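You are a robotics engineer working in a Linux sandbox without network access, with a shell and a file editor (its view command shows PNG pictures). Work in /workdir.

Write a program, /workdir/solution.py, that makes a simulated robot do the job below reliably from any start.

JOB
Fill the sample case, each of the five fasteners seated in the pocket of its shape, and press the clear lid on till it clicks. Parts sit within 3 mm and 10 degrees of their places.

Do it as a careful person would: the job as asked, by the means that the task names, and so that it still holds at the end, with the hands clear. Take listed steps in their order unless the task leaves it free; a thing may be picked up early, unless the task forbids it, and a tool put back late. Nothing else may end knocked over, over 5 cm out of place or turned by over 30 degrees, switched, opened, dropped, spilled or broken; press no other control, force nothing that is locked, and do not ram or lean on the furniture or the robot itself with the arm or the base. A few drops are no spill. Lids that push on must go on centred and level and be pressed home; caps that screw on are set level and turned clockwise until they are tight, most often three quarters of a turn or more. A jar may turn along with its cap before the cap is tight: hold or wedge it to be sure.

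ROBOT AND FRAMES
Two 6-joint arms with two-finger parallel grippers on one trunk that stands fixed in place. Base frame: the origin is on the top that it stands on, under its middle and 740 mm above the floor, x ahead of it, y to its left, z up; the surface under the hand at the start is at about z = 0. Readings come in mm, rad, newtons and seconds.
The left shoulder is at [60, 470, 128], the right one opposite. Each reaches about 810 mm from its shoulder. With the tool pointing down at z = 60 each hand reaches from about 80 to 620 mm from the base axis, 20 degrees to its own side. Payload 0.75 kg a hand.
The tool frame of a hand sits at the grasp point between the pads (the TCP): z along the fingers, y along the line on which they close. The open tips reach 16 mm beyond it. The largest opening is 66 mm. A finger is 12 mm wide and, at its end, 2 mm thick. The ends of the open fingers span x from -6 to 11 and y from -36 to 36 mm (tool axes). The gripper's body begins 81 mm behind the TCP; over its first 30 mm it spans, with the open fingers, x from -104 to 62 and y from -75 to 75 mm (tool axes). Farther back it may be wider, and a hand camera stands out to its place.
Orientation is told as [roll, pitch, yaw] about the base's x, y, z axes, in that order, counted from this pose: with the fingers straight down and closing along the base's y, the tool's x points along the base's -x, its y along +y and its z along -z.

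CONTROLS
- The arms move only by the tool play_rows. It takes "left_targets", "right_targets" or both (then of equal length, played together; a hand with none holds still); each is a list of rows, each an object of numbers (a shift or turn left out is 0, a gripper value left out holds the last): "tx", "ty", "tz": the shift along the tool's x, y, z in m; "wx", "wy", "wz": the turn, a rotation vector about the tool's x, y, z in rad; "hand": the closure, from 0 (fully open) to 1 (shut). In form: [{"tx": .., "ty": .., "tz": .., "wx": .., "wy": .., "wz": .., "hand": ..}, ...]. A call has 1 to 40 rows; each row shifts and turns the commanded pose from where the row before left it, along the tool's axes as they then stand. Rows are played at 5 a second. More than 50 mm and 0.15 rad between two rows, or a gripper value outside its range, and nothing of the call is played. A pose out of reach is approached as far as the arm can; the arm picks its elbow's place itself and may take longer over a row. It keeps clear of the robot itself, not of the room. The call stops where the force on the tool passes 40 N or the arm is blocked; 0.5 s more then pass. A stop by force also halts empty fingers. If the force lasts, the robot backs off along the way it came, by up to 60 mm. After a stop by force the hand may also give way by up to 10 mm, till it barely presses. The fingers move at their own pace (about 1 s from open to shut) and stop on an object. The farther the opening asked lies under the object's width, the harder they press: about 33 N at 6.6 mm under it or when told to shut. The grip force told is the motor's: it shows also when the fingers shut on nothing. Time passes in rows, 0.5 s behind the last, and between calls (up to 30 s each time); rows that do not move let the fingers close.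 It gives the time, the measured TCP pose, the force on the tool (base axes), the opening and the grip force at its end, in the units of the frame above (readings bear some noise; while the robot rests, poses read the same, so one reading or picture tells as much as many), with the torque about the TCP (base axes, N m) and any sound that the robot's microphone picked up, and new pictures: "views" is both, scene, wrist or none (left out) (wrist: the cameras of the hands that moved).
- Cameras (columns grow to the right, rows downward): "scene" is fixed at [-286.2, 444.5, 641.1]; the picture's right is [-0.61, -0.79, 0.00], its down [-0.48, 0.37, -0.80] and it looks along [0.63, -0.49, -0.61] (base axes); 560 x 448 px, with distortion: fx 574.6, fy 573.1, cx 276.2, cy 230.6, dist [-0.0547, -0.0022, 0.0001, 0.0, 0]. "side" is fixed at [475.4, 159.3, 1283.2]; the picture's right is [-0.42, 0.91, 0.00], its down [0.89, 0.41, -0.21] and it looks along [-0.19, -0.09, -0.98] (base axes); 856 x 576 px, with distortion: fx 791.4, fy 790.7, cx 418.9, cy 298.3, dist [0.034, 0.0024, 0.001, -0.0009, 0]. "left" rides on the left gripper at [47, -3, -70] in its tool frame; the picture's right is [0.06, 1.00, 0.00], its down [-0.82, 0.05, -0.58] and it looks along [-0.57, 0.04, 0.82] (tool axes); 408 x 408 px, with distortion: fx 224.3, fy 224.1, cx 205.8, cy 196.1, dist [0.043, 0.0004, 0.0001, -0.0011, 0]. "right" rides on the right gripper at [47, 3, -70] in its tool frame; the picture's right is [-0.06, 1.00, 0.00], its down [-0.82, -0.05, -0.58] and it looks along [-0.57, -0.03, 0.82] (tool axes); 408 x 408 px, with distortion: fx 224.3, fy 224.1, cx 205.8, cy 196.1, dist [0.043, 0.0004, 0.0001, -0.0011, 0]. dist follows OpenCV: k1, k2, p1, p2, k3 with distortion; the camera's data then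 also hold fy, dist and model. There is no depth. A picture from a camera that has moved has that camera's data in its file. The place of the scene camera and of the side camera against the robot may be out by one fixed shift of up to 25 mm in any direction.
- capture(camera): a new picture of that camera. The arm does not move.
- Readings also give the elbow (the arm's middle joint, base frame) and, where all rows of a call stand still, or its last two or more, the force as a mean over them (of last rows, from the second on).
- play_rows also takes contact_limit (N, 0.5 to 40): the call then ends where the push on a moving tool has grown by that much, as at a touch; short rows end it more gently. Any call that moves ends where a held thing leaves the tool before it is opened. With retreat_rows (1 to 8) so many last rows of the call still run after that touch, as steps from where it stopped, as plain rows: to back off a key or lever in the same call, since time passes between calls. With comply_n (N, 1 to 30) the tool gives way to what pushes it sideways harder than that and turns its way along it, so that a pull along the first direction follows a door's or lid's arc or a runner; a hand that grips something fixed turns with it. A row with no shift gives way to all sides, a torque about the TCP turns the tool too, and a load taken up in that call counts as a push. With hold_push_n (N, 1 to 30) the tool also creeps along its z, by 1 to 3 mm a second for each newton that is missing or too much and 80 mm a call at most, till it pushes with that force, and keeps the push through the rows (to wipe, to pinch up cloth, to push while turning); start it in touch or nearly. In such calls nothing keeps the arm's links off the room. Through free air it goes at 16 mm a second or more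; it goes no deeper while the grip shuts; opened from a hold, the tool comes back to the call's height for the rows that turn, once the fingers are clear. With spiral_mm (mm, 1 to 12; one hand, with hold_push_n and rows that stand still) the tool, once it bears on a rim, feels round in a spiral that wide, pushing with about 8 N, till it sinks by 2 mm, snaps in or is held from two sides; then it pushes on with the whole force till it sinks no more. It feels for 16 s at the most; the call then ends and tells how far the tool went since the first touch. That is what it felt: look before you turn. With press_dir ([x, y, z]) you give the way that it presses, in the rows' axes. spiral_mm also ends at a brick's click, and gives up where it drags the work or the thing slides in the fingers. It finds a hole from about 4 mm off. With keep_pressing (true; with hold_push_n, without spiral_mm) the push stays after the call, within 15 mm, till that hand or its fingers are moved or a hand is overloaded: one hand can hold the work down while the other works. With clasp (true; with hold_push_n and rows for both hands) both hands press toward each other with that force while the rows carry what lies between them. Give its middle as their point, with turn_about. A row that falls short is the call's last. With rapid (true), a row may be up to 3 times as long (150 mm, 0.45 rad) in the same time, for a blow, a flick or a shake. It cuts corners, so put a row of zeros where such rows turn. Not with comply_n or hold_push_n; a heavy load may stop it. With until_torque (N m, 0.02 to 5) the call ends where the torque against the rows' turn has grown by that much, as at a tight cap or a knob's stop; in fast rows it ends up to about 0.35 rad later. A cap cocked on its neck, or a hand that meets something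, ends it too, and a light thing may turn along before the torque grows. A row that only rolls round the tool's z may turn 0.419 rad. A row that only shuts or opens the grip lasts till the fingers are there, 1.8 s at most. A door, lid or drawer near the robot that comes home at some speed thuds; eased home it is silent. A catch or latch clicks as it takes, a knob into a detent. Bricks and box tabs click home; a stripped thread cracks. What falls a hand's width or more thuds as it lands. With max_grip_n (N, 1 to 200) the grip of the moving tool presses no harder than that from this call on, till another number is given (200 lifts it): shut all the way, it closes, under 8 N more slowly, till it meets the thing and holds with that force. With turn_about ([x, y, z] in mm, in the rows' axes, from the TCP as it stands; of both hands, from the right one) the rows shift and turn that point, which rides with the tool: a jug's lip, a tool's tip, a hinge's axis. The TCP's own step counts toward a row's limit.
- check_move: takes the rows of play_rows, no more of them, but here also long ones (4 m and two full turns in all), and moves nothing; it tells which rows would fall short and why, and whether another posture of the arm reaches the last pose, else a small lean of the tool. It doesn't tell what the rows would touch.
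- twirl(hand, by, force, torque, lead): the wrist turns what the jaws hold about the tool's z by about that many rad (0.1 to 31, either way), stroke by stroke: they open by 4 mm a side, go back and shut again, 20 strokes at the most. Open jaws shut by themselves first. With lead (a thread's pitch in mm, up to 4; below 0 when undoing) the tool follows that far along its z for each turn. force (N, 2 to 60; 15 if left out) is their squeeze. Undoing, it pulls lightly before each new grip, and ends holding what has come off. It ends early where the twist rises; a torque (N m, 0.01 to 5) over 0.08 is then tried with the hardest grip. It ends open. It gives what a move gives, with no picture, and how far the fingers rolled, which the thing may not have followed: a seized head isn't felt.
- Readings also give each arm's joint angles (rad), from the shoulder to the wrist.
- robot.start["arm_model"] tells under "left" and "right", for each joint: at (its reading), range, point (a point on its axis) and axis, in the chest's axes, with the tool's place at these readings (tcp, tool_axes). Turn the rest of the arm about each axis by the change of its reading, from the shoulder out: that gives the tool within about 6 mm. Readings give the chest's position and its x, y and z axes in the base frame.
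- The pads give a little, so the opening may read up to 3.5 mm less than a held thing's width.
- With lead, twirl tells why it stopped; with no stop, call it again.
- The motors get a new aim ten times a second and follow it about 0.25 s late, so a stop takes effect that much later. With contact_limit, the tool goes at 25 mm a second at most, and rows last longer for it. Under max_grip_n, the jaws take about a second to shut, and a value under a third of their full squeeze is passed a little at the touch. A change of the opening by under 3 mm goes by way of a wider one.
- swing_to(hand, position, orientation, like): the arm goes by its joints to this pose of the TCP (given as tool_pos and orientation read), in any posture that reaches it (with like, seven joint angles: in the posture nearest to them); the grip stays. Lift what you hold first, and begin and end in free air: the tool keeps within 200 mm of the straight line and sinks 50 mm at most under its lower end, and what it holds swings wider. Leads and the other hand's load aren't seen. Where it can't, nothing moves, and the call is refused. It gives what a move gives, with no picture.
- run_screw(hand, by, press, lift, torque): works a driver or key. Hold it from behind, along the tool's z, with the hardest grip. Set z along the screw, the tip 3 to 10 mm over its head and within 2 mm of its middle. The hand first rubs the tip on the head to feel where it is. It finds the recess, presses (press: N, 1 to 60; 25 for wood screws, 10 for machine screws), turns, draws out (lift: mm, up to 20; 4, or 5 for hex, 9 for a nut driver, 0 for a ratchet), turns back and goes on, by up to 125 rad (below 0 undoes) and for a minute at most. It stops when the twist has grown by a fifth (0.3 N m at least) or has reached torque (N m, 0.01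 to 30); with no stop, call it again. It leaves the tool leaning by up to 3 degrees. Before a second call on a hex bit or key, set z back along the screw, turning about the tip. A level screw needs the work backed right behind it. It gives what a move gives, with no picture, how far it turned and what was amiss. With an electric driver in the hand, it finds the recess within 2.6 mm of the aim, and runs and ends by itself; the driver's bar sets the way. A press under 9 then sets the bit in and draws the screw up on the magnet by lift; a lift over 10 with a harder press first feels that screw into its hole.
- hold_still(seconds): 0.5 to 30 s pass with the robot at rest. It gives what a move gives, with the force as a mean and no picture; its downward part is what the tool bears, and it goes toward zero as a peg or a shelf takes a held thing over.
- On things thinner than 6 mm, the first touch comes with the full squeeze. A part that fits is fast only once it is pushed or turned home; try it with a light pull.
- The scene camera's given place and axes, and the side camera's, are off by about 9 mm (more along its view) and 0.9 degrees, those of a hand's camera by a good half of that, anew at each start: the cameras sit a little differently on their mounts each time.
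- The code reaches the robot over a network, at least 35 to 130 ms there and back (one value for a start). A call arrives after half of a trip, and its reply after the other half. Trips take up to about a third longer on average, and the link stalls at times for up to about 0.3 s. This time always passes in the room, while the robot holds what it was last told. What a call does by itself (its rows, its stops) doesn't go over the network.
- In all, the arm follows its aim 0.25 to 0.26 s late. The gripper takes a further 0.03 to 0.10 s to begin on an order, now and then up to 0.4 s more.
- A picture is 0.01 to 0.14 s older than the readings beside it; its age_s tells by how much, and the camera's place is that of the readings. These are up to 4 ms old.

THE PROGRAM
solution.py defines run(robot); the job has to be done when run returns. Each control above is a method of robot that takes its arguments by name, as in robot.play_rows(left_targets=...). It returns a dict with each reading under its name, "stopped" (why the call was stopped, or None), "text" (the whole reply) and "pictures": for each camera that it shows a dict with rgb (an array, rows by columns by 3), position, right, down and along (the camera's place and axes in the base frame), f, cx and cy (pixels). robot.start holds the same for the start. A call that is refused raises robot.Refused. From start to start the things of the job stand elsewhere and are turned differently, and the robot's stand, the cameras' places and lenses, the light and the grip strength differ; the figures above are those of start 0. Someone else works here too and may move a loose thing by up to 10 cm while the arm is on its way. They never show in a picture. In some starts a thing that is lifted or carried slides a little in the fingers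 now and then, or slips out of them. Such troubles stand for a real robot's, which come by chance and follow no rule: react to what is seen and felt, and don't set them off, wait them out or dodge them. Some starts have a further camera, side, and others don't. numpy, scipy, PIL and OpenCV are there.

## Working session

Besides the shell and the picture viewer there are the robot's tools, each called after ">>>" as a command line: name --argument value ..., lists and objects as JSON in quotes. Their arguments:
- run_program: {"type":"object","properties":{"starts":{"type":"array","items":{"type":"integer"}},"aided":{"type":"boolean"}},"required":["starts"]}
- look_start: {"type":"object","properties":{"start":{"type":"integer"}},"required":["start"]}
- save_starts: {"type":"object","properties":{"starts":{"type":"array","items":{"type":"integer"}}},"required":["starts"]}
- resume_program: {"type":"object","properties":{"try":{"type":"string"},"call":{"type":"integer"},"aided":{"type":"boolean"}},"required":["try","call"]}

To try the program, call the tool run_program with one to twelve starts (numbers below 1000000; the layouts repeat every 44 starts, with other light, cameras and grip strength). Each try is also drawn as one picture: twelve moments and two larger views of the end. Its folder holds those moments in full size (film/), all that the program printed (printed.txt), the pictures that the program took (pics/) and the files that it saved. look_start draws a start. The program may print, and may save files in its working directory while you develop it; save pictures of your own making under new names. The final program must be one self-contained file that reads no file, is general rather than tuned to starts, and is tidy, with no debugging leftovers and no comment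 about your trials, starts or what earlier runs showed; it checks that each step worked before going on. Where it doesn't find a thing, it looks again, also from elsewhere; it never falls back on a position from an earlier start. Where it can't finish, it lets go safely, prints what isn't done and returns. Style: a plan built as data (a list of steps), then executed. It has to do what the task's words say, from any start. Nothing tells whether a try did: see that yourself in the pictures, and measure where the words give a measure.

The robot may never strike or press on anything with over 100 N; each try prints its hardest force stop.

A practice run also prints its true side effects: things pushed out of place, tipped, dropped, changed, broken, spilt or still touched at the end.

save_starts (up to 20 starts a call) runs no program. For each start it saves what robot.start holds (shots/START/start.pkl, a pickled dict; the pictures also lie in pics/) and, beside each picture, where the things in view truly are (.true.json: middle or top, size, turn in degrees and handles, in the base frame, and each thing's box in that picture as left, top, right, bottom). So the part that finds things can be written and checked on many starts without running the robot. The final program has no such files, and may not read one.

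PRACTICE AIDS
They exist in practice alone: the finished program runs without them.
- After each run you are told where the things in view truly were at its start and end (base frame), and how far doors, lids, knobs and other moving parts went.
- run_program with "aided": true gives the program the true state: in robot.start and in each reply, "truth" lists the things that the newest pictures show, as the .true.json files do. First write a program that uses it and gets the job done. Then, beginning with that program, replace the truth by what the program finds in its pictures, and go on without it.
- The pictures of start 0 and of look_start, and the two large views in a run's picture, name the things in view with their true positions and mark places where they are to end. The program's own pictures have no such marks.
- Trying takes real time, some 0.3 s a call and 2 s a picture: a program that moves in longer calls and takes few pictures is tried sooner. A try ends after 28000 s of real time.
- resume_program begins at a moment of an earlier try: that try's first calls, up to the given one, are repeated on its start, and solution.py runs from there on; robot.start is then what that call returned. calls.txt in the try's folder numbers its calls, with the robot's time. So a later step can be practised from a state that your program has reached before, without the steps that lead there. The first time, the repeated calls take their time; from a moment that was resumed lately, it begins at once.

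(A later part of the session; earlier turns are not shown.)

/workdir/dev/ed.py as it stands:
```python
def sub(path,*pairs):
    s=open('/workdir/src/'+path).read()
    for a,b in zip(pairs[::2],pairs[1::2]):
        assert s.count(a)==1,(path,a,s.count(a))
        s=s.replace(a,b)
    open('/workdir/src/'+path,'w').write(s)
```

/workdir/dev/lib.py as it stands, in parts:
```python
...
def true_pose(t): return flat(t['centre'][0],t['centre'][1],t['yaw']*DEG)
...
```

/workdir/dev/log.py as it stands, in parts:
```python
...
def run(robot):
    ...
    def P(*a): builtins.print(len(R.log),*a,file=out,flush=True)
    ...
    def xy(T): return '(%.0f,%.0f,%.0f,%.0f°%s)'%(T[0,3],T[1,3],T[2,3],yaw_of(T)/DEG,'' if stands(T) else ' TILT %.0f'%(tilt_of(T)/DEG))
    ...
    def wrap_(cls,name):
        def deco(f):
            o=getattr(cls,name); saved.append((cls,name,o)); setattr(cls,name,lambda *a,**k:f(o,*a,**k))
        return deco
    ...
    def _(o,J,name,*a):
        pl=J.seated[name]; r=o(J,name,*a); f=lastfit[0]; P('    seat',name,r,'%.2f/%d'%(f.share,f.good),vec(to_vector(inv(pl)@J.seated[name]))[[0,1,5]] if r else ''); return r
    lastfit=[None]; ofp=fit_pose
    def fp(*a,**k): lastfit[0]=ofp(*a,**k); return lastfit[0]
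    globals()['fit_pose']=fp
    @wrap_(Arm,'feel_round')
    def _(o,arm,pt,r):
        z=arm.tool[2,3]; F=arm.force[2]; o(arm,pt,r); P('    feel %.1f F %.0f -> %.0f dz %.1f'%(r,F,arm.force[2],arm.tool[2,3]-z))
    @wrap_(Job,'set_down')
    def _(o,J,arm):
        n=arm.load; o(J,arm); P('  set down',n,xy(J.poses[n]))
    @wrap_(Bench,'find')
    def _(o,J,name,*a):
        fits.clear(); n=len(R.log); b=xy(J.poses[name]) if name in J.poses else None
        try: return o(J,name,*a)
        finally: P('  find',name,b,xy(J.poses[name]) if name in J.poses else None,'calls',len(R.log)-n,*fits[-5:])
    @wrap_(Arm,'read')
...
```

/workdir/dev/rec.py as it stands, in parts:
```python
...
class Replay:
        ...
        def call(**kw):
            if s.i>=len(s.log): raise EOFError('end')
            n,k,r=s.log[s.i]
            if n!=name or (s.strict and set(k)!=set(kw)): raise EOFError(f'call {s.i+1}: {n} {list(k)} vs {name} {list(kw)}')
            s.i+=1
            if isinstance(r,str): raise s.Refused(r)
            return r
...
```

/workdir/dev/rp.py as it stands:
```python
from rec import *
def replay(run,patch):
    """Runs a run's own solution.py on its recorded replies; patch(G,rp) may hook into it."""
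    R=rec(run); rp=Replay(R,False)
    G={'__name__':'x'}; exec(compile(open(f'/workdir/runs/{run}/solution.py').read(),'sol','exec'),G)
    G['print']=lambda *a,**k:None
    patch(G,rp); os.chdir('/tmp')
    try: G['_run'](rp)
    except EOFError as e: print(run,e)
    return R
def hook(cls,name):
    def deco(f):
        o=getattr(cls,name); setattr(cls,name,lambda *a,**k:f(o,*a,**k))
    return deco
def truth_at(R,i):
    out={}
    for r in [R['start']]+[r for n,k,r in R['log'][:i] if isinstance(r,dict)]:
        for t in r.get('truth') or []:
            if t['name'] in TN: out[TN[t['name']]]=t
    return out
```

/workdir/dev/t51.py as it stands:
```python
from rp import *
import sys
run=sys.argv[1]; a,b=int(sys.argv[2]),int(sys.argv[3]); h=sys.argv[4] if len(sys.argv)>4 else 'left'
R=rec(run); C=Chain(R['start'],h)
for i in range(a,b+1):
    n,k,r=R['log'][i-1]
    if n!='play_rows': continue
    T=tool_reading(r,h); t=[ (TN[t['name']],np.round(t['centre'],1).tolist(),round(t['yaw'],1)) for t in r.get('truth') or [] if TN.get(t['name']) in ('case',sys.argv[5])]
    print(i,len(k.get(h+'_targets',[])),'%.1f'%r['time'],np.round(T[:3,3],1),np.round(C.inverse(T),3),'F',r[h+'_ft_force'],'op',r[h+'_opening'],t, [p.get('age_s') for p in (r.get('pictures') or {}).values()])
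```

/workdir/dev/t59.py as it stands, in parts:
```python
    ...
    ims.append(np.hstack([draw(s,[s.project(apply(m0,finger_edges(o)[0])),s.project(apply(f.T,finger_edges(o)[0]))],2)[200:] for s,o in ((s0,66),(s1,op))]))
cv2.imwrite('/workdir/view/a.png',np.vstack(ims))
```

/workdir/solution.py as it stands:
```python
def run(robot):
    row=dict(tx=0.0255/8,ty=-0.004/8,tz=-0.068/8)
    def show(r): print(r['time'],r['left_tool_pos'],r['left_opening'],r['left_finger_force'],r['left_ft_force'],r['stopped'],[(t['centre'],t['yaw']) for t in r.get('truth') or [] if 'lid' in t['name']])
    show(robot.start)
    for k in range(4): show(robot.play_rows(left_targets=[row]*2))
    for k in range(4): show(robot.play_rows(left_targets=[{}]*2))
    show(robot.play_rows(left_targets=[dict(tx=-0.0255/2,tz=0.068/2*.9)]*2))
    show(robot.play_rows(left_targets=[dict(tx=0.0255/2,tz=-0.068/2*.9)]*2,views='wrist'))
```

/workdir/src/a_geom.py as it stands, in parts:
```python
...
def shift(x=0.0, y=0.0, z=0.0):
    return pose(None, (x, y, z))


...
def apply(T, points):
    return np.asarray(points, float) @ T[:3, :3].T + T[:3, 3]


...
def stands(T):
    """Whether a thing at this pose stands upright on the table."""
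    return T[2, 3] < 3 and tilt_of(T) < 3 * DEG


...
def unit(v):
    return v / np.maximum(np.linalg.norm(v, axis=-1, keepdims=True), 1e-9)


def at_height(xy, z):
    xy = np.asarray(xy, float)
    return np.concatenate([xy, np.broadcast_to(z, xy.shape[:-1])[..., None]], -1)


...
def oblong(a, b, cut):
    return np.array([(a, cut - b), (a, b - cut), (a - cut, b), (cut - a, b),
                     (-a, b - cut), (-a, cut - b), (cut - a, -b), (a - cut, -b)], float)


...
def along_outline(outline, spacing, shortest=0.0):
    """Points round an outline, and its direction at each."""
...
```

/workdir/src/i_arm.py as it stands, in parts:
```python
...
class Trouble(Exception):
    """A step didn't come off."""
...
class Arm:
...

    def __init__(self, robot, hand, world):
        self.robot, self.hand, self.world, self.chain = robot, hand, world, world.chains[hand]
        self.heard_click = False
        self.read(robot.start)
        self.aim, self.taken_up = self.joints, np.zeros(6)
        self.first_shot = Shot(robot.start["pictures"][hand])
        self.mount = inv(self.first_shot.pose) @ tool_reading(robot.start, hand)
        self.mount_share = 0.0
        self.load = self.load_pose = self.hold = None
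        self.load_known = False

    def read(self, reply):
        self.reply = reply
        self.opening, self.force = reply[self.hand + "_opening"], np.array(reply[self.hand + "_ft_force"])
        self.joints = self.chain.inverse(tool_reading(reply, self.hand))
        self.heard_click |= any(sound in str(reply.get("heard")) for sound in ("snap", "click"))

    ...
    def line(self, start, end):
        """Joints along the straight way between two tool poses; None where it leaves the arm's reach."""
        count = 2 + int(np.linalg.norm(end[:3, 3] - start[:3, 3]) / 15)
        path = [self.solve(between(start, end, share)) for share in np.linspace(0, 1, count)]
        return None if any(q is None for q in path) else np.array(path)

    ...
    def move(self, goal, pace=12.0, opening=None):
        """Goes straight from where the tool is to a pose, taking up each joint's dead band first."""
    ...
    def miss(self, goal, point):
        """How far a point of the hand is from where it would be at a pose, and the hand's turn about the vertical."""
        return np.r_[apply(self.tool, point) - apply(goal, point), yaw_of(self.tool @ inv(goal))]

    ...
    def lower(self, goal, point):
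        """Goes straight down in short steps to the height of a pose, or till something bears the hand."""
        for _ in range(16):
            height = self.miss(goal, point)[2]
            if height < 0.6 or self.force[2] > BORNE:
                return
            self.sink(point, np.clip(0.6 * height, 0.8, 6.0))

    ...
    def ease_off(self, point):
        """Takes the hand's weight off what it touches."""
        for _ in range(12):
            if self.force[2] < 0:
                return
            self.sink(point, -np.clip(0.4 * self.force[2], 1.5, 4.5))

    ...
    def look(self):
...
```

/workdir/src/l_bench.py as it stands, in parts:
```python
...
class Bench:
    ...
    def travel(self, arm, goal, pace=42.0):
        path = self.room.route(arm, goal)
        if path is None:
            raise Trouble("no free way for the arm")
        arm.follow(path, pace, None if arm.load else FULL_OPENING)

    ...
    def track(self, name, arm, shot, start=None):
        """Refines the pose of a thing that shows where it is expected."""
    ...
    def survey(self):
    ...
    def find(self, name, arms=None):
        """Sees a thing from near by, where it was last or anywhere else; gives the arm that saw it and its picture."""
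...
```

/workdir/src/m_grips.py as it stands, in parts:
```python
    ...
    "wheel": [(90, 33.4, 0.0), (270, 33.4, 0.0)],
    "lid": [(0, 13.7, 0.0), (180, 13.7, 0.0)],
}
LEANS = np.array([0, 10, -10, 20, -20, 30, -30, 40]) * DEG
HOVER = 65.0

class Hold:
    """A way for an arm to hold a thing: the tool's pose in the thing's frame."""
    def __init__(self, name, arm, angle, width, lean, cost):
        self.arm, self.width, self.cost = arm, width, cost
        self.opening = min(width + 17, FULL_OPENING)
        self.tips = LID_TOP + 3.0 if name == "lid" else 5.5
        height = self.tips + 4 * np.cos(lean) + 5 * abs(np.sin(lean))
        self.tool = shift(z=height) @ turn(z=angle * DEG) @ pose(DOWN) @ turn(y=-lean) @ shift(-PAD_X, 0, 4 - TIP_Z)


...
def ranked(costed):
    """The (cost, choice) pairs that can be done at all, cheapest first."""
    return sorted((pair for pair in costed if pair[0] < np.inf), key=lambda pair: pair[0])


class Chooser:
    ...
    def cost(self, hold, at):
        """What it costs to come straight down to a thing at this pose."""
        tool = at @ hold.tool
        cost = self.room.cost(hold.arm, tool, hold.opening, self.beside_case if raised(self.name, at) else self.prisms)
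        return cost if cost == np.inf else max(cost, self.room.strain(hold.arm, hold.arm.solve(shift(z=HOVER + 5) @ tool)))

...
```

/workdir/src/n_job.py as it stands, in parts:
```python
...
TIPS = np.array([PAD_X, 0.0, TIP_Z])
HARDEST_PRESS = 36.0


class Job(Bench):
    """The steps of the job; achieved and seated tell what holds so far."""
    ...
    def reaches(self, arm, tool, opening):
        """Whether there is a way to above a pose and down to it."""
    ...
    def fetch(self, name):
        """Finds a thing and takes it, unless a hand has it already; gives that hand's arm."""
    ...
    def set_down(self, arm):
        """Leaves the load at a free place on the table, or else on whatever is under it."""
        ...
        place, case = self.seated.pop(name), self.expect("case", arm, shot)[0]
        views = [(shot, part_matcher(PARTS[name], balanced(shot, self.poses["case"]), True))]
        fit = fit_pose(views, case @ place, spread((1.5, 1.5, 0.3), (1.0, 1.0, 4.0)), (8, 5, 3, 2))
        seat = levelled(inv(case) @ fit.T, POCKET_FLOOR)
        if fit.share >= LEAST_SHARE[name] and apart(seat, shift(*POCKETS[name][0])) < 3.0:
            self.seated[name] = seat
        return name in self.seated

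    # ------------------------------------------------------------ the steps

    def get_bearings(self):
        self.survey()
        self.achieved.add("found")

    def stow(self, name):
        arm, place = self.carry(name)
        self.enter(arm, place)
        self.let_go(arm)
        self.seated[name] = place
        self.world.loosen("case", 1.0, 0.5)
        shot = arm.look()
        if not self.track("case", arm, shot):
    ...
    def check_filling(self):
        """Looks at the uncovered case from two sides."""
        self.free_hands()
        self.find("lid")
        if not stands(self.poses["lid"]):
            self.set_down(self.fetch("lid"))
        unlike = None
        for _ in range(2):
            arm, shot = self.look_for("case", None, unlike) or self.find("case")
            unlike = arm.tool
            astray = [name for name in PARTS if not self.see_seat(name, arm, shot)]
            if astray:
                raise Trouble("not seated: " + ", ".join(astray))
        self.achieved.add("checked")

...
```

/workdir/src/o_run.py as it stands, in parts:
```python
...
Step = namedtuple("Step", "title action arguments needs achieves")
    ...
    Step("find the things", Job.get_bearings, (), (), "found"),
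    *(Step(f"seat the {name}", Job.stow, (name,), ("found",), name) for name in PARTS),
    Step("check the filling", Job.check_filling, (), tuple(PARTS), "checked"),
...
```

```bash
cd /workdir/dev; python - <<'E'
from ed import sub
sub('m_grips.py','''    "lid": [(0, 13.7, 0.0), (180, 13.7, 0.0)],
}
''','''    "lid": [(0, 13.7, 0.0), (180, 13.7, 0.0)],
}
TIP_LEVELS = {"case": CASE_TOP, "lid": LID_TOP + 3.0, **dict.fromkeys(PARTS, 5.5)}
''','''LID_TOP + 3.0 if name == "lid" else 5.5''','''TIP_LEVELS[name]''')
sub('n_job.py','''HARDEST_PRESS = 36.0
''','''HARDEST_PRESS = 36.0
FOOT_ROOM = 116.0
''','''    # ------------------------------------------------------------ the steps

    def get_bearings(self):
        self.survey()
        self.achieved.add("found")
''','''    # ------------------------------------------------------------ shifting the case

    def crowding(self):
        """The shift that takes the case to where its lid passes the arms' feet; None if it needs none."""
        rim = apply(self.poses["case"], at_height(along_outline(LID, 2.0)[0], 0.0))[:, :2]
        away = min((point - arm.chain.shoulder[:2] for arm in self.arms for point in rim), key=np.linalg.norm)
        lack = FOOT_ROOM - np.linalg.norm(away)
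        return shift(*(lack + 9) * unit(away)) if lack > 0 else None

    def draw_case(self, by):
        """Draws the case along the table under the fingertips."""
        prisms = self.room.prisms(["case"])
        holds = [Hold("case", arm, angle, 33.0, lean, (lean / (20 * DEG)) ** 2)
                 for arm in self.tuned for angle in (90, 270) for lean in LEANS]
        for _, hold in ranked([(hold.cost + self.room.cost(hold.arm, self.poses["case"] @ hold.tool, hold.opening, prisms), hold)
                               for hold in holds]):
            arm, tool = hold.arm, self.poses["case"] @ hold.tool
            if self.reaches(arm, tool, hold.opening) and arm.line(tool, by @ tool) is not None:
                self.travel(arm, shift(z=HOVER) @ tool)
                if not self.track("case", arm, arm.look()):
                    raise Trouble("the case isn't where it was")
                tool = self.poses["case"] @ hold.tool
                arm.move(shift(z=10) @ tool, opening=hold.opening)
                arm.lower(shift(z=-3) @ tool, TIPS)
                arm.move(by @ arm.tool, 4.0)
                arm.ease_off(TIPS)
                arm.move(shift(z=45) @ arm.tool)
                self.world.put("case", by @ self.poses["case"])
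                return
        raise Trouble("no way to shift the case")

    # ------------------------------------------------------------ the steps

    def get_bearings(self):
        self.survey()
        self.achieved.add("found")

    def make_room(self):
        for _ in range(3):
            by = self.crowding()
            if by is None:
                self.achieved.add("room")
                return
            self.draw_case(by)
            self.find("case")
        raise Trouble("the case stays too near an arm's foot")
''','''        if not stands(self.poses["lid"]):
            self.set_down(self.fetch("lid"))
''','''        if not stands(self.poses["lid"]):
            self.set_down(self.fetch("lid"))
        self.make_room()
''')
sub('o_run.py','''    *(Step(f"seat''','''    Step("make room round the case", Job.make_room, (), ("found",), "room"),
    *(Step(f"seat''')
sub('log.py','''    @wrap_(Job,'set_down')''','''    @wrap_(Job,'draw_case')
    def _(o,J,by):
        P('  draw case',xy(J.poses['case']),by[:2,3]); o(J,by)
    @wrap_(Job,'set_down')''')
E
awk '$1>=1150' ../runs/029_start9/exp.txt | grep -B6 -m3 "isn't where" | cut -c1-200; grep -A12 -m1 "pick wheel" ../runs/029_start30/exp.txt | cut -c1-200; grep -B14 "go in" ../runs/029_start30/exp.txt ../runs/029_start14/exp.txt -h | cut -c1-200
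```

```text
1243     sight [-1.58  0.16 10.72  0.46  0.04  0.10] [-1.53  0.13 10.74 -0.56  0.18  0.10] F2 two- 0.86/129 case 0.57/29
1261     feel 1.6 F 15 -> 22 dz -0.2
1262     feel 2.2 F 22 -> 23 dz -0.0
1263     feel 2.8 F 23 -> 21 dz 0.0
1282   find case (114,274,-0,-97°) (115,274,-0,-97°) calls 15 case 0.19/17 case 0.18/25 case 0.30/40 case 0.85/123 case 0.85/123
1282     sight [ 0.48  0.61  4.46 -0.11 -0.53  0.73] [-115.98 -55.29 168.89 -55.09 -27.98 51.41] F3 case 0.13/41 case 0.11/34 case 0.19/17 case 0.18/25 case 0.30/40 case 0.85/123
1282 >> seat the two-hole: the case isn't where it was
--
1294     sight [-1.06 -0.15 10.17  0.30  0.13 -0.10] [-1.07 -0.03 10.14 -0.38  0.19  0.02] F2 two- 0.88/135 case 0.57/27
1306     feel 1.6 F 10 -> 7 dz -0.0
1309     feel 2.2 F 19 -> 21 dz -0.3
1310     feel 2.8 F 21 -> 21 dz 0.0
1329   find case (114,274,0,-97°) (114,274,-0,-97°) calls 15 case 0.16/29 case 0.16/24 case 0.31/40 case 0.86/128 case 0.86/128
1329     sight [-1.53  1.49  4.07  0.27  1.28 -0.65] [-114.34 -51.71 167.46 -55.73 -27.76 51.40] F3 case 0.16/29 case 0.16/24 case 0.31/40 case 0.86/128 case 0.86/128
1329 >> seat the two-hole: the case isn't where it was
--
1341     sight [-1.72  0.28 10.32  0.11  0.37  0.32] [-1.69  0.33 10.26 -0.40  0.40  0.43] F3 two- 0.89/134 case 0.60/29
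1356     feel 1.6 F 14 -> 16 dz -0.0
1357     feel 2.2 F 16 -> 17 dz -0.0
1358     feel 2.8 F 17 -> 14 dz -0.0
1371   find case (114,273,0,-97°) (114,274,-0,-97°) calls 9 case 0.15/26 case 0.79/133 case 0.55/90 case 0.79/133
1371     sight [-1.37  1.38  4.21  0.55  0.90 -0.43] [-74.17 -32.30 166.77 -50.21 -42.14 77.56] F0 case 0.15/26 case 0.79/133 case 0.55/90 case 0.79/133
1371 >> seat the two-hole: the case isn't where it was
95   pick wheel left (478,220,0,-54°) lean 10 r 487 t=109
111     opening 50.2  whee 1.00/109 whee 1.00/109 whee 0.99/151
111 >> seat the wheel: the fingers missed the wheel
115   find wheel (476,220,0,-54°) (478,221,0,-54°) calls 3 whee 1.00/98 whee 1.00/98
116   pick wheel left (478,221,0,-54°) lean 10 r 486 t=131
126     opening 33.0 [-0.04  5.22  2.00  0.06 -0.01  0.20] whee 0.99/108 whee 0.99/108 whee 0.99/153 whee 0.96/110
129     sight  slid [-0.09  0.14  0.42 -0.22  0.11 -0.19] F-2 whee 0.97/111 case 0.99/104
131     sight [-1.24  0.07 29.30 -0.34  0.66  0.06] [-1.25  0.00 29.00 -0.40  0.70  0.26] F3 whee 0.97/111 case 0.99/89
135     sight [ 1.04  0.22 10.90  0.27 -0.46  0.29] [ 1.30 -0.08 11.17  0.16 -0.41  0.44] F2 whee 1.00/115 case 0.99/70
161     feel 1.6 F 12 -> 14 dz -0.3
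162     feel 2.2 F 14 -> 11 dz -0.0
163     feel 2.8 F 11 -> 7 dz 0.1
166     sight [-0.99 -1.69  4.55 -0.68  0.06  0.25] [-0.30 -1.12  5.01 -0.85  0.24  0.48] F11 whee 0.88/102 case 0.98/60
163     feel 2.8 F 11 -> 7 dz 0.1
166     sight [-0.99 -1.69  4.55 -0.68  0.06  0.25] [-0.30 -1.12  5.01 -0.85  0.24  0.48] F11 whee 0.88/102 case 0.98/60
168     sight [ 3.09  1.03 13.82  0.65 -0.35  0.23] [ 2.35  1.05 14.56  0.81 -0.50  0.03] F-5 whee 0.99/114 case 1.00/83
181     sight [-2.37 -2.65 10.73 -1.22  0.89  0.02] [-2.05 -2.96 10.80 -1.31  1.03  0.04] F2 whee 0.95/109 case 0.98/61
199     feel 1.6 F 10 -> 8 dz 0.1
202     feel 2.2 F 10 -> 8 dz 0.2
204     feel 2.8 F 12 -> 13 dz -0.1
205     sight [ 0.04 -1.51  5.19 -1.32  0.28 -0.16] [-0.11 -1.11  5.15 -1.28  0.20  0.20] F14 whee 0.96/110 case 0.84/76
207     sight [ 0.99  1.63 13.27  0.75 -0.00  0.24] [ 0.54  1.28 13.85  0.90 -0.06  0.02] F-5 whee 0.98/111 case 0.99/81
220     sight [-1.80 -2.98 10.33 -1.40  0.54  0.33] [-1.40 -3.24 10.37 -1.51  0.63  0.44] F3 whee 0.97/111 case 0.98/58
238     feel 1.6 F 11 -> 11 dz -0.3
239     feel 2.2 F 11 -> 12 dz 0.1
240     feel 2.8 F 12 -> 11 dz -0.1
241     sight [-1.64 -2.50  5.00 -1.60  0.69 -0.02] [-0.51 -1.00  5.17 -1.71  0.78  0.37] F12 whee 0.91/105 case 0.87/80
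241 >> seat the wheel: the wheel doesn't go in
--
273     sight [ 1.40  1.81  9.91 -0.13 -0.10  0.08] [ 1.51  1.90  9.98 -0.07 -0.06  0.09] F3 cube 0.97/67 case 0.97/72
303     sight [-1.59 -0.81  4.24 -0.83  0.55 -0.05] [-1.15 -0.73  4.56 -1.14  0.65 -0.08] F11 cube 1.00/69 case 0.99/71
305     sight [-0.23 -0.54 19.89  0.43  0.19 -0.18] [-0.24 -0.51 20.20  0.59  0.27 -0.05] F-5 cube 1.00/69 case 0.99/72
310     sight [-0.06 -0.50 10.50 -0.21 -0.06  0.19] [ 0.02 -0.51 10.59 -0.13  0.00  0.29] F4 cube 1.00/69 case 0.99/73
325     feel 1.6 F 9 -> 9 dz 0.0
327     feel 2.2 F 11 -> 10 dz -0.0
328     feel 2.8 F 10 -> 12 dz -0.2
329     sight [-2.10 -1.04  4.39 -0.67  0.65 -0.35] [-1.04 -0.51  4.55 -0.63  0.82 -0.29] F11 cube 1.00/70 case 0.99/72
331     sight [-0.96 -0.61 21.17  0.24 -0.14 -0.02] [-0.92 -0.47 21.40  0.47 -0.23  0.08] F-4 cube 1.00/70 case 0.99/72
335     sight [-0.37 -0.76 10.99 -0.33  0.54  0.30] [-0.22 -0.78 10.96 -0.31  0.51  0.17] F3 cube 1.00/70 case 0.99/72
345     feel 1.6 F 11 -> 12 dz -0.3
346     feel 2.2 F 12 -> 10 dz -0.0
347     feel 2.8 F 10 -> 10 dz 0.1
348     sight [-1.28 -0.30  4.65 -0.55  1.01  0.12] [-0.81  0.00  4.86 -0.64  1.12  0.15] F9 cube 1.00/69 case 0.99/71
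348 >> seat the cube: the cube doesn't go inTraceback (most recent call last):
  File "<stdin>", line 70, in <module>
  File "/workdir/dev/ed.py", line 2, in sub
    s=open('/workdir/src/'+path).read()
      ~~~~^^^^^^^^^^^^^^^^^^^^^^
FileNotFoundError: [Errno 2] No such file or directory: '/workdir/src/log.py'
```

```bash
cd /workdir/dev; python - <<'E'
s=open('log.py').read()
s=s.replace("""    @wrap_(Job,'set_down')""","""    @wrap_(Job,'draw_case')
    def _(o,J,by):
        P('  draw case',xy(J.poses['case']),by[:2,3]); o(J,by)
    @wrap_(Job,'set_down')""")
open('log.py','w').write(s)
E
cat > t62.py <<'E'
"""Trace of ease_in between calls."""
from rp import *
import sys
run=sys.argv[1]; a,b=int(sys.argv[2]),int(sys.argv[3]); cur={}
def patch(G,rp):
    @hook(G['Arm'],'ease_in')
    def _(o,arm,goal,point,*k):
        cur['g']=goal,point; print('--')
        try: o(arm,goal,point,*k)
        finally: cur.clear()
    @hook(G['Arm'],'send')
    def _(o,arm,aims,*k,**kw):
        if rp.i>b: raise EOFError('done')
        a0,q0=arm.aim,arm.joints; o(arm,aims,*k,**kw)
        if cur and rp.i>=a:
            m=arm.miss(*cur['g'])
            print(rp.i,'%-10s'%sys._getframe(3).f_code.co_name,'miss',np.round(m[:3],1),'%.1f°'%(m[3]/DEG),'F',arm.force,'daim',np.round((arm.aim-a0)*1000).astype(int),'dq',np.round((arm.joints-q0)*1000).astype(int),'lag',np.round((arm.aim-arm.joints)*1000).astype(int))
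replay(run,patch)
E
timeout 300 python t62.py 029_start14 273 348 | cut -c1-170;  python t51.py ../runs/029_start30 99 112 left wheel | cut -c1-200
```

```text
--
--
--
--
274 trim       miss [-2.1  0.9  5.6] -0.1° F [-0.8  1.3  2.3] daim [ 0  0  0 -9 -4  0] dq [ 0  1  2 -1 -4 -2] lag [  1   2  -2  10  -9 -10]
275 trim       miss [-0.8  0.6  6.3] -0.5° F [-0.9  1.4  1.5] daim [ 0  0  0 -7 -4  0] dq [ 1  1 -2 -8  1 -1] lag [  1   2   0  11 -13  -8]
276 trim       miss [-0.7  0.4  6.2] -0.5° F [0.  0.8 2.3] daim [ 0  0  0 -3 -2  0] dq [ 0  1 -1  0  0  0] lag [  1   1   0   9 -15  -8]
277 trim       miss [ 0.3 -1.   6. ] -0.9° F [-0.2 -0.6  0.2] daim [ 0  0  0 -2 -1  0] dq [ -2  -1   2  -2 -11  -5] lag [ 2  1 -1  8 -6 -3]
278 trim       miss [0.2 0.  6.1] -0.8° F [0.3 0.4 0.5] daim [0 0 0 0 9 0] dq [ 0  1 -2  0  8  0] lag [ 2  0  1  8 -5 -3]
279 sink       miss [0.4 0.1 6.1] -0.9° F [0.4 0.5 2.3] daim [ 0  2  1 -1 -3  2] dq [-1  0  1  0 -1 -2] lag [ 2  3  1  8 -7  0]
280 trim       miss [0.5 0.2 5.2] -0.2° F [ 1.6 -1.5  1.9] daim [ 0  0  0  7  0 10] dq [ 0  1  2 -1 -4 14] lag [ 3  2 -1 15 -3 -4]
281 trim       miss [0.5 0.2 5.1] -0.2° F [ 0.2 -1.   1.7] daim [0 0 0 2 0 0] dq [0 0 0 0 0 0] lag [ 3  2 -1 17 -3 -4]
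282 trim       miss [-1.   0.7  4.4] 0.2° F [-0.4  2.6  1.6] daim [0 0 0 2 0 0] dq [ 1  1 -1  7  4  3] lag [ 2  1  0 12 -7 -8]
283 trim       miss [0.5 1.2 4.6] 0.1° F [0.2 0.3 1.4] daim [ 0  0  0 -8 -5  0] dq [-1  0  2 -9 -2  3] lag [  3   1  -2  13 -10 -11]
284 trim       miss [-0.8  0.7  4.1] 0.2° F [-0.5  1.1  1. ] daim [ 0  0  0  8 -3  0] dq [ 0  0  0  8 -1 -2] lag [  3   1  -2  13 -12  -8]
285 trim       miss [-0.6 -0.3  4.2] -0.0° F [-1.1  2.   2.2] daim [ 0  0  0 -7 -2  0] dq [ 0  1 -2  0 -2 -3] lag [  2   0  -1   5 -12  -6]
286 trim       miss [ 1.2 -0.3  4.5] -0.3° F [-0.1  0.   3.5] daim [ 0  0  0 -3  0  0] dq [  0   0   1 -12  -3   2] lag [ 2  0 -2 14 -9 -8]
287 trim       miss [-0.2 -0.9  4.1] -0.2° F [ 1.3 -0.6  0.7] daim [0 0 0 9 0 0] dq [ 0 -1  1  8 -3 -1] lag [ 2  1 -3 16 -6 -7]
288 trim       miss [-0.6 -0.9  3.9] -0.2° F [ 2.  -1.9  1. ] daim [0 0 0 0 8 0] dq [ 0  1 -2  3  2 -2] lag [ 2  0 -1 13  0 -5]
289 trim       miss [-0.7 -0.7  3.8] -0.2° F [ 0.7 -2.6  0.6] daim [0 0 0 0 2 0] dq [ 0  0  1  0 -1  0] lag [ 2  0 -2 13  2 -5]
290 sink       miss [-0.7 -0.1  3.2] -0.0° F [ 0.7 -2.1  1.6] daim [ 0  2  1 -1 -3  2] dq [ 0  0  2 -1 -1  3] lag [ 3  3 -3 13  1 -6]
291 trim       miss [-0.8  0.3  3. ] 0.1° F [ 0.4 -1.9  0.5] daim [ 0  0  0 -6  0  0] dq [ 0  0  1 -1  0  4] lag [  2   3  -5   8   1 -10]
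292 trim       miss [1.2 0.5 3.6] -0.3° F [0.4 0.4 1.4] daim [ 0  0  0 -3  0  0] dq [  0   1  -1 -11   1  -2] lag [ 2  1 -3 16 -1 -8]
293 trim       miss [0.  1.5 3.4] 0.1° F [-0.4  2.3  0.2] daim [ 0  0  0 10  0  0] dq [0 0 0 7 6 2] lag [ 2  1 -3 19 -7 -9]
294 trim       miss [-1.8  1.   2.6] 0.1° F [-0.5  1.5  1.1] daim [ 0  0  0  0 -7  0] dq [ 0 -1  3  9 -4 -3] lag [ 2  3 -5 10 -9 -6]
295 trim       miss [-0.   0.3  3.3] -0.3° F [-0.7  2.7  0.2] daim [  0   0   0 -11  -4   0] dq [-1  1 -2 -7 -1 -3] lag [  3   2  -3   6 -11  -3]
296 sink       miss [ 0.4 -0.1  3.4] -0.4° F [-0.9  1.   1.7] daim [ 0  2  1 -1 -3  2] dq [ 0  0  0 -3 -2  1] lag [  2   4  -2   8 -12  -2]
297 sink       miss [ 0.4 -0.2  2. ] -0.3° F [-1.7  2.4  1.7] daim [ 0  2  1 -1 -3  2] dq [ 1  4 -1 -2 -1  3] lag [  2   2   0   9 -15  -4]
298 sink       miss [ 0.5 -0.6  1. ] -0.4° F [-1.2  2.3  1.7] daim [ 0  2  1 -1 -3  2] dq [-1  2  1  0 -4  1] lag [  2   2   1   8 -13  -2]
299 sink       miss [ 1.1 -1.2  1. ] -0.3° F [-0.5 -0.5  2.5] daim [ 0  2  1 -1 -3  2] dq [ 0  1 -1 -3 -2  3] lag [  2   4   3   9 -14  -4]
300 sink       miss [ 1.1 -1.3  1. ] -0.2° F [-2.3  3.2  5.8] daim [ 0  2  1 -1 -3  2] dq [ 0  0  1  0 -2  2] lag [  2   6   3   9 -16  -4]
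301 sink       miss [ 1.1 -1.3  1. ] -0.2° F [-1.9  4.1  7.7] daim [ 0  2  1 -1 -3  2] dq [0 0 0 0 1 1] lag [  2   8   5   7 -20  -3]
302 sink       miss [ 1.1 -1.4  0.8] -0.0° F [-4.   4.1 10.9] daim [ 0  2  1 -1 -3  2] dq [ 1  1 -1 -2  1  4] lag [  1   9   7   9 -24  -6]
--
311 trim       miss [0.1 0.1 7. ] 0.4° F [ 0.2 -2.4  2. ] daim [0 0 0 7 0 0] dq [1 1 0 0 1 3] lag [  4   5   1  16 -10  -9]
312 sink       miss [-0.5 -0.2  6.3] 0.4° F [-0.5 -1.4  3.2] daim [ 0  2  1 -1 -3  2] dq [ 2  1  1 -1 -2  3] lag [  2   6   1  16 -11 -10]
313 trim       miss [-0.4 -0.5  5.4] 0.4° F [ 0.5 -1.4  2.8] daim [ 0  0  0 -6  0  0] dq [ 0  2  0 -1 -2  1] lag [  2   4   2  11 -10 -11]
314 trim       miss [0.1 0.  5.2] 0.1° F [ 0.3 -0.6  2.4] daim [ 0  0  0 -2  7  0] dq [-1  0  2 -2 -1 -6] lag [ 3  4  0 11 -1 -6]
315 sink       miss [-0.2  1.2  4.5] 0.0° F [ 0.3 -1.7  1.7] daim [ 0  2  1 -1 -3  2] dq [ 0 -1  4 -1 -1  0] lag [ 3  7 -2 11 -4 -4]
316 trim       miss [-0.5  1.5  3.7] -0.0° F [0.  1.2 1.4] daim [ 0  0  0  0 -5  0] dq [ 1  1  2 -1 -1  0] lag [ 3  6 -4 12 -8 -4]
317 trim       miss [0.  0.5 3. ] -0.0° F [ 0.2 -2.4  1.9] daim [ 0  0  0  0 -5  0] dq [-1  2  0 -1 -6  3] lag [ 3  4 -4 13 -6 -6]
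318 trim       miss [0.  0.5 2.9] -0.0° F [-0.3  0.7  2.4] daim [ 0  0  0  0 -2  0] dq [0 0 0 0 0 0] lag [ 3  4 -4 13 -8 -7]
319 trim       miss [0.  0.5 2.8] -0.0° F [-2.2  2.7  2.7] daim [ 0  0  0  0 -2  0] dq [0 0 0 0 0 0] lag [ 3  3 -4 13 -9 -7]
320 sink       miss [-0.3  0.2  2.3] 0.1° F [-1.6  1.4  2.9] daim [ 0  2  1 -1 -3  2] dq [ 1  2 -1  0  1  3] lag [  2   4  -2  12 -13  -8]
321 sink       miss [-0.2  0.   1.5] 0.1° F [-1.   1.5  1.9] daim [ 0  2  1 -1 -3  2] dq [-1  2  0  2 -2 -1] lag [  3   4   0   9 -14  -5]
322 sink       miss [-0.2 -0.2  1.1] 0.3° F [-2.3  3.2  6. ] daim [ 0  2  1 -1 -3  2] dq [ 0  1  0  0 -2  3] lag [  3   5   1   8 -15  -7]
323 sink       miss [ 0.6 -1.   1.2] 0.0° F [-0.9 -0.4  7.9] daim [ 0  2  1 -1 -3  2] dq [ 1  0  1 -6 -6  2] lag [  3   7   1  13 -13  -7]
324 sink       miss [ 0.7 -1.1  1.2] -0.1° F [-2.6  1.3  9.1] daim [ 0  2  1 -1 -3  2] dq [ 1  0  1 -3 -1  1] lag [  2  10   2  15 -15  -6]
325 ease_in    miss [ 0.8 -1.2  1.2] -0.0° F [-1.8  2.5  9. ] daim [0 0 0 0 0 0] dq [-1 -2  3 -1 -5  3] lag [  2  11  -1  16 -10  -9]
326 sink       miss [ 0.8 -1.3  1.2] 0.1° F [-3.5  2.6 11.3] daim [ 0  2  1 -1 -3  2] dq [ 1  1 -1 -1  1  3] lag [  2  13   1  16 -15 -10]
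327 ease_in    miss [ 1.1 -1.4  1.2] 0.1° F [-4.4  7.6 10.4] daim [0 0 0 0 0 0] dq [ 1  0  0 -3 -1  2] lag [  1  13   1  19 -14 -12]
328 ease_in    miss [ 1.5 -1.8  1. ] -0.3° F [-3.7  4.1 12.2] daim [0 0 0 0 0 0] dq [-1 -1  3 -1 -7 -6] lag [ 2 14 -2 20 -7 -7]
--
336 trim       miss [ 0.  -0.1  6.8] 0.2° F [0.5 0.1 2.4] daim [0 0 0 8 0 0] dq [-1  1  0  6 -1 -2] lag [ 6  5 -2 14 -4 -4]
337 sink       miss [ 0.  -0.   6.4] 0.2° F [0.4 0.  3.2] daim [ 0  2  1 -1 -3  2] dq [ 0  0  1  0 -1  1] lag [ 7  7 -1 14 -6 -3]
338 sink       miss [-0.1 -0.2  4.9] 0.2° F [-0.3  0.3  2.7] daim [ 0  2  1 -1 -3  2] dq [ 1  4  0 -1 -1  2] lag [ 6  5  1 14 -8 -3]
339 sink       miss [-0.1 -0.3  3.3] 0.2° F [0.4 0.1 4.1] daim [ 0  2  1 -1 -3  2] dq [ 0  3  1  0 -4  1] lag [ 6  4  1 13 -7 -3]
340 sink       miss [-0.8  0.5  1.9] 0.3° F [-0.3 -0.6  2.1] daim [ 0  2  1 -1 -3  2] dq [ 0  0  5  1 -4  2] lag [ 6  6 -3 11 -6 -3]
341 sink       miss [-0.6  0.1  1.5] 0.3° F [0.6 0.1 4.3] daim [ 0  2  1 -1 -3  2] dq [ 0  1  0 -1 -3  1] lag [ 6  8 -2 11 -6 -2]
342 sink       miss [-0.6  0.1  1.5] 0.3° F [-1.8  1.4  7.3] daim [ 0  2  1 -1 -3  2] dq [ 1  0  0 -3  0  3] lag [ 5 10 -1 12 -9 -3]
343 sink       miss [-0.6  0.1  1.5] 0.3° F [-1.4  2.3  8. ] daim [ 0  2  1 -1 -3  2] dq [ 1  0  0 -1  0  1] lag [  5  12   0  13 -13  -3]
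344 sink       miss [-0.6  0.1  1.4] 0.3° F [-2.3  1.1 11. ] daim [ 0  2  1 -1 -3  2] dq [0 0 0 0 0 0] lag [  5  14   2  12 -16  -1]
345 ease_in    miss [-0.  -0.6  1.2] 0.2° F [-1.6  0.3 12.4] daim [0 0 0 0 0 0] dq [ 0  0  2 -4 -6  3] lag [ 5 14  0 15 -9 -4]
346 ease_in    miss [ 0.3 -1.   1.2] 0.2° F [-2.2  2.2 10.4] daim [0 0 0 0 0 0] dq [ 1 -1  2 -6 -5  7] lag [  4  14  -3  21  -5 -11]
347 ease_in    miss [ 0.6 -1.2  1.3] 0.1° F [-2.9  3.8  9.7] daim [0 0 0 0 0 0] dq [ 1  0  0 -3 -1  0] lag [  3  14  -2  24  -4 -12]
029_start14 done
99 1 115.2 [483.7 230.6  36.6] [0.48 0.61 1.32 0.09 1.29 1.08] F [0.9, -0.8, 2.3] op 50.0 [('case', [178.0, -50.0, 11.0], 54.0), ('wheel', [480.0, 228.0, 7.0], -53.0)] [0.043]
100 2 116.2 [482.3 226.8  31.1] [0.49 0.62 1.32 0.09 1.28 1.08] F [-8.9, 0.1, 10.5] op 50.0 [('case', [178.0, -50.0, 11.0], 54.0), ('wheel', [480.0, 228.0, 7.0], -53.0)] []
101 2 117.8 [482.8 225.8  31. ] [0.49 0.62 1.32 0.09 1.28 1.09] F [-7.9, 1.1, 10.8] op 0.0 [('case', [178.0, -50.0, 11.0], 54.0), ('wheel', [480.0, 228.0, 7.0], -53.0)] []
102 1 118.6 [482.9 225.8  31. ] [0.49 0.62 1.32 0.09 1.28 1.09] F [-8.2, 1.5, 10.2] op 0.0 [('case', [178.0, -50.0, 11.0], 54.0), ('wheel', [480.0, 228.0, 7.0], -53.0)] []
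103 3 119.8 [482.1 226.1  30.8] [0.49 0.62 1.32 0.09 1.29 1.09] F [-5.6, -0.8, 7.4] op 0.0 [('case', [178.0, -50.0, 11.0], 54.0), ('wheel', [480.0, 228.0, 7.0], -53.0)] []
104 2 120.8 [481.9 226.2  30.8] [0.49 0.62 1.31 0.09 1.29 1.09] F [-5.3, 0.0, 4.0] op 0.0 [('case', [178.0, -50.0, 11.0], 54.0), ('wheel', [480.0, 228.0, 7.0], -53.0)] []
105 2 121.8 [481.2 226.5  30.9] [0.49 0.62 1.31 0.09 1.29 1.08] F [-5.2, 0.5, 3.7] op 0.0 [('case', [178.0, -50.0, 11.0], 54.0), ('wheel', [480.0, 228.0, 7.0], -53.0)] []
106 1 122.6 [480.5 227.   31.2] [0.49 0.62 1.31 0.09 1.3  1.08] F [-6.1, 0.2, 1.7] op 0.0 [('case', [178.0, -50.0, 11.0], 54.0), ('wheel', [480.0, 228.0, 7.0], -53.0)] []
107 1 123.4 [479.8 227.6  31.6] [0.49 0.62 1.31 0.09 1.3  1.08] F [-7.5, 1.1, 0.4] op 0.0 [('case', [178.0, -50.0, 11.0], 54.0), ('wheel', [480.0, 228.0, 7.0], -53.0)] []
108 1 124.2 [479.4 227.8  31.9] [0.49 0.62 1.31 0.09 1.31 1.07] F [-7.4, 2.2, -0.5] op 0.0 [('case', [178.0, -50.0, 11.0], 54.0), ('wheel', [480.0, 228.0, 7.0], -53.0)] []
109 2 125.8 [480.3 228.   33.3] [0.48 0.62 1.31 0.09 1.31 1.07] F [1.2, -1.1, -0.5] op 50.2 [('case', [178.0, -50.0, 11.0], 54.0), ('wheel', [480.0, 228.0, 7.0], -53.0)] []
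110 1 126.6 [480.4 228.1  33.3] [0.48 0.62 1.31 0.09 1.31 1.06] F [-0.2, -2.4, 1.9] op 50.2 [('case', [178.0, -50.0, 11.0], 54.0), ('wheel', [480.0, 228.0, 7.0], -53.0)] []
111 4 128.0 [481.9 234.9  67. ] [0.47 0.59 1.25 0.09 1.42 1.08] F [1.4, -1.4, -4.4] op 50.2 [('case', [178.0, -50.0, 11.0], 54.0), ('wheel', [480.0, 228.0, 7.0], -53.0)] []
112 2 129.0 [483.3 235.1  83.2] [0.47 0.58 1.21 0.08 1.47 1.09] F [1.5, -0.8, -4.7] op 50.2 [('case', [178.0, -50.0, 11.0], 54.0), ('wheel', [480.0, 228.0, 7.0], -53.0)] []
```

```bash
cd /workdir/dev; cat ../src/k_spot.py; cat > t63.py <<'E'
"""Top view of the obstacle map and the hand at a call."""
from rp import *
import sys, json
run=sys.argv[1]; call=int(sys.argv[2]); cur={}
def patch(G,rp):
    @hook(G['Job'],'__init__')
    def _(o,J,*a): o(J,*a); cur['J']=J
    @hook(G['Arm'],'send')
    def _(o,arm,*k,**kw):
        o(arm,*k,**kw)
        if rp.i>=call: cur['arm']=arm; raise EOFError('done')
R=replay(run,patch); J=cur['J']; arm=cur['arm']
im=np.full((900,1300,3),255,np.uint8); px=lambda P:np.rint(np.c_[650-P[:,1],800-P[:,0]]).astype(np.int32)
tr={}
for r in [R['start']]+[r for n,k,r in R['log'][:call] if isinstance(r,dict)]:
    for t in r.get('truth') or []: tr[t['name']+str(t['size'])]=t
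for t in tr.values(): cv2.polylines(im,[px(apply(true_pose(t),at_height(oblong(t['size'][0]/2,t['size'][1]/2,.1),0.)))],True,(0,160,0),1)
for o,top in J.room.prisms(): cv2.polylines(im,[px(o)],True,(0,0,255),1)
B=apply(arm.tool,BODY)
for p,z in zip(px(B),B[:,2]): cv2.circle(im,tuple(int(v) for v in p),2,(255,0,0) if z<125 else (200,200,0),-1)
print(np.round(arm.tool,2)); cv2.imwrite('/workdir/view/a.png',im)
E
timeout 300 python t63.py 029_start30 100
```

```text
# ---------------------------------------------------------------- spotting things in a whole picture

CARDBOARD = np.array([165.0, 128.0, 91.0])
WAYS = disc(1.0, 32)
WORKPLACE = oblong(360.0, 430.0, 1.0) + (300.0, 170.0)


def aligned(T, like, period):
    """Of the poses that look the same, the one that is turned most nearly like another."""
    off = yaw_of(inv(T) @ like) if tilt_of(T) < 45 * DEG else 0.0
    return T @ turn(z=off - wrap(off, period) if period else off)


def hue_mask(image, colour):
    """The pixels that have about a colour's hue and at least half of its saturation."""
    smooth = cv2.GaussianBlur(image, (0, 0), 0.7)
    chroma = np.linalg.norm(smooth - smooth.mean(2, keepdims=True), axis=2)
    saturation = np.linalg.norm(colour - colour.mean()) / colour.mean()
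    return (tint(smooth, colour) > np.cos(11 * DEG) * chroma) & (chroma > 0.48 * saturation * smooth.mean(2) + 0.03)


def blobs(mask, least):
    """The convex hulls of a mask's patches of at least so many pixels."""
    contours, _ = cv2.findContours(mask.astype(np.uint8), cv2.RETR_EXTERNAL, cv2.CHAIN_APPROX_SIMPLE)
    return [cv2.convexHull(c)[:, 0].astype(float) for c in contours if cv2.contourArea(c) >= least]


def extents(pixels):
    return (pixels @ WAYS.T).max(0)


def poses_filling(part, rest, shot, hull):
    """Slides and turns a resting part till it fills a blob; gives poses, with the outlines' misfit as a share of its size."""
    wanted, middle, corners = extents(hull) + 0.5, hull.mean(0), apply(rest, part.corners)
    height = corners[:, 2].mean()
    place = shot.on_plane(middle, height)[0]
    for yaw in np.arange(0, 2 * np.pi if tilt_of(rest) else max(part.period, 0.1), 7.5 * DEG):
        T = flat(place[0], place[1], yaw)
        for _ in range(2):
            gap = wanted - extents(shot.project(apply(inv(shot.pose) @ T, corners)))
            slide = 2 * gap @ WAYS / len(WAYS)
            T = shift(*np.diff(shot.on_plane([middle, middle + slide], height), axis=0)[0]) @ T
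        left = gap - WAYS @ slide
        yield np.hypot(left.std(), 0.5 * left.mean()) / (wanted.mean() + 3), T @ rest


def spot_part(part, shot, masks, shelves, rests):
    """Poses at which a part would fill a blob, on the table or on a shelf (outline, height), each with its misfit."""
    found = []
    for hull in [hull for mask in masks for hull in blobs(mask & ~shot.hidden, 12)]:
        place = shot.on_plane(hull.mean(0), part.corners[:, 2].mean())[0]
        radius = extents(hull).mean() * apply(inv(shot.pose), place)[2] / shot.focal[0]
        if 0.55 < 2 * radius / part.size.mean() < 2.0 and outside(WORKPLACE, place) < 0:
            floors = [top for outline, top in shelves if outside(outline, shot.on_plane(hull.mean(0), top)[0]) < 10]
            for rest in [shift(z=floor) @ rest for floor in [0.0, *floors] for rest in rests]:
                poses = sorted(poses_filling(part, rest, shot, hull), key=lambda item: item[0])
                found += [item for item in poses if item[0] < min(2 * poses[0][0] + 0.02, 0.2)]
    return found


def distinct(found, period, gap=8.0, twist=20 * DEG):
    """The best few of some poses with misfits, leaving out those much like a better one."""
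    out = []
    for misfit, T in sorted(found, key=lambda item: item[0]):
        if len(out) < 8 and all(np.linalg.norm((T - U)[:3, 3]) > gap or twist_between(aligned(T, U, period), U) > twist
                                for _, U in out):
            out.append((misfit, T))
    return out


def spot(name, shot, around, shelves, toppled):
    """Poses in the base frame that a thing might have in a picture, each with its misfit, the likeliest first."""
    if name == "case":
        T, score = search_case(shot, flat(*around[:2, 3]), (260, 260), np.arange(0, 360, 6) * DEG, 4.0)
        found = [search_case(shot, T @ turn(z=flip), (8, 8), np.arange(-4, 4.1, 1.0) * DEG) for flip in (0, np.pi)]
        return distinct([(0.15 * (1 - score), T) for T, score in found if score > 0.2 and outside(WORKPLACE, T[:2, 3]) < 0], 2 * np.pi)
    image = balanced(shot, flat(*around[:2, 3]))
    if name == "lid":
        part, light = HANDLE, cv2.GaussianBlur(image.max(2), (0, 0), 0.7)
        masks = [light < level for level in (0.6, 0.54, 0.48, 0.42, 0.35)]
    else:
        part, masks = PARTS[name], [hue_mask(image, PARTS[name].colour)]
    return distinct(spot_part(part, shot, masks, shelves, part.rests if toppled else part.rests[:1]), part.period)


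def tall_things(shots):
    """Outlines on the table that hold the cartons: the places that no picture shows to be free of them."""
    step = 10.0
    grid = np.stack(np.meshgrid(np.arange(0, 900, step), np.arange(-700, 700, step)), -1)
    covered, free = np.zeros((2,) + grid.shape[:2], bool)
    for shot in shots:
        mask = hue_mask(balanced(shot, flat(*shot.pose[:2, 3])), CARDBOARD) & ~shot.hidden
        filled = np.zeros(mask.shape, np.uint8)
        for hull in blobs(cv2.morphologyEx(mask.astype(np.uint8), cv2.MORPH_OPEN, np.ones((3, 3))), 900):
            cv2.fillConvexPoly(filled, hull.astype(np.int32), 1)
        pixels = shot.project(apply(inv(shot.pose), at_height(grid, 0.0)))
        seen, brown = shot.shows(pixels, 3), sample(cv2.dilate(filled, np.ones((5, 5))), pixels) > 0
        covered |= seen & brown
        free |= seen & ~brown & (sample(shot.grey, pixels) > 0.45 * np.median(shot.grey[~shot.hidden]))
    return [grid[0, 0] + step * hull for hull in blobs(covered & ~free, 20)]


029_start30 done
[[ -0.8   -0.59  -0.14 480.68]
 [ -0.58   0.81  -0.1  219.86]
 [  0.17  -0.    -0.99  34.44]
 [  0.     0.     0.     1.  ]]
```

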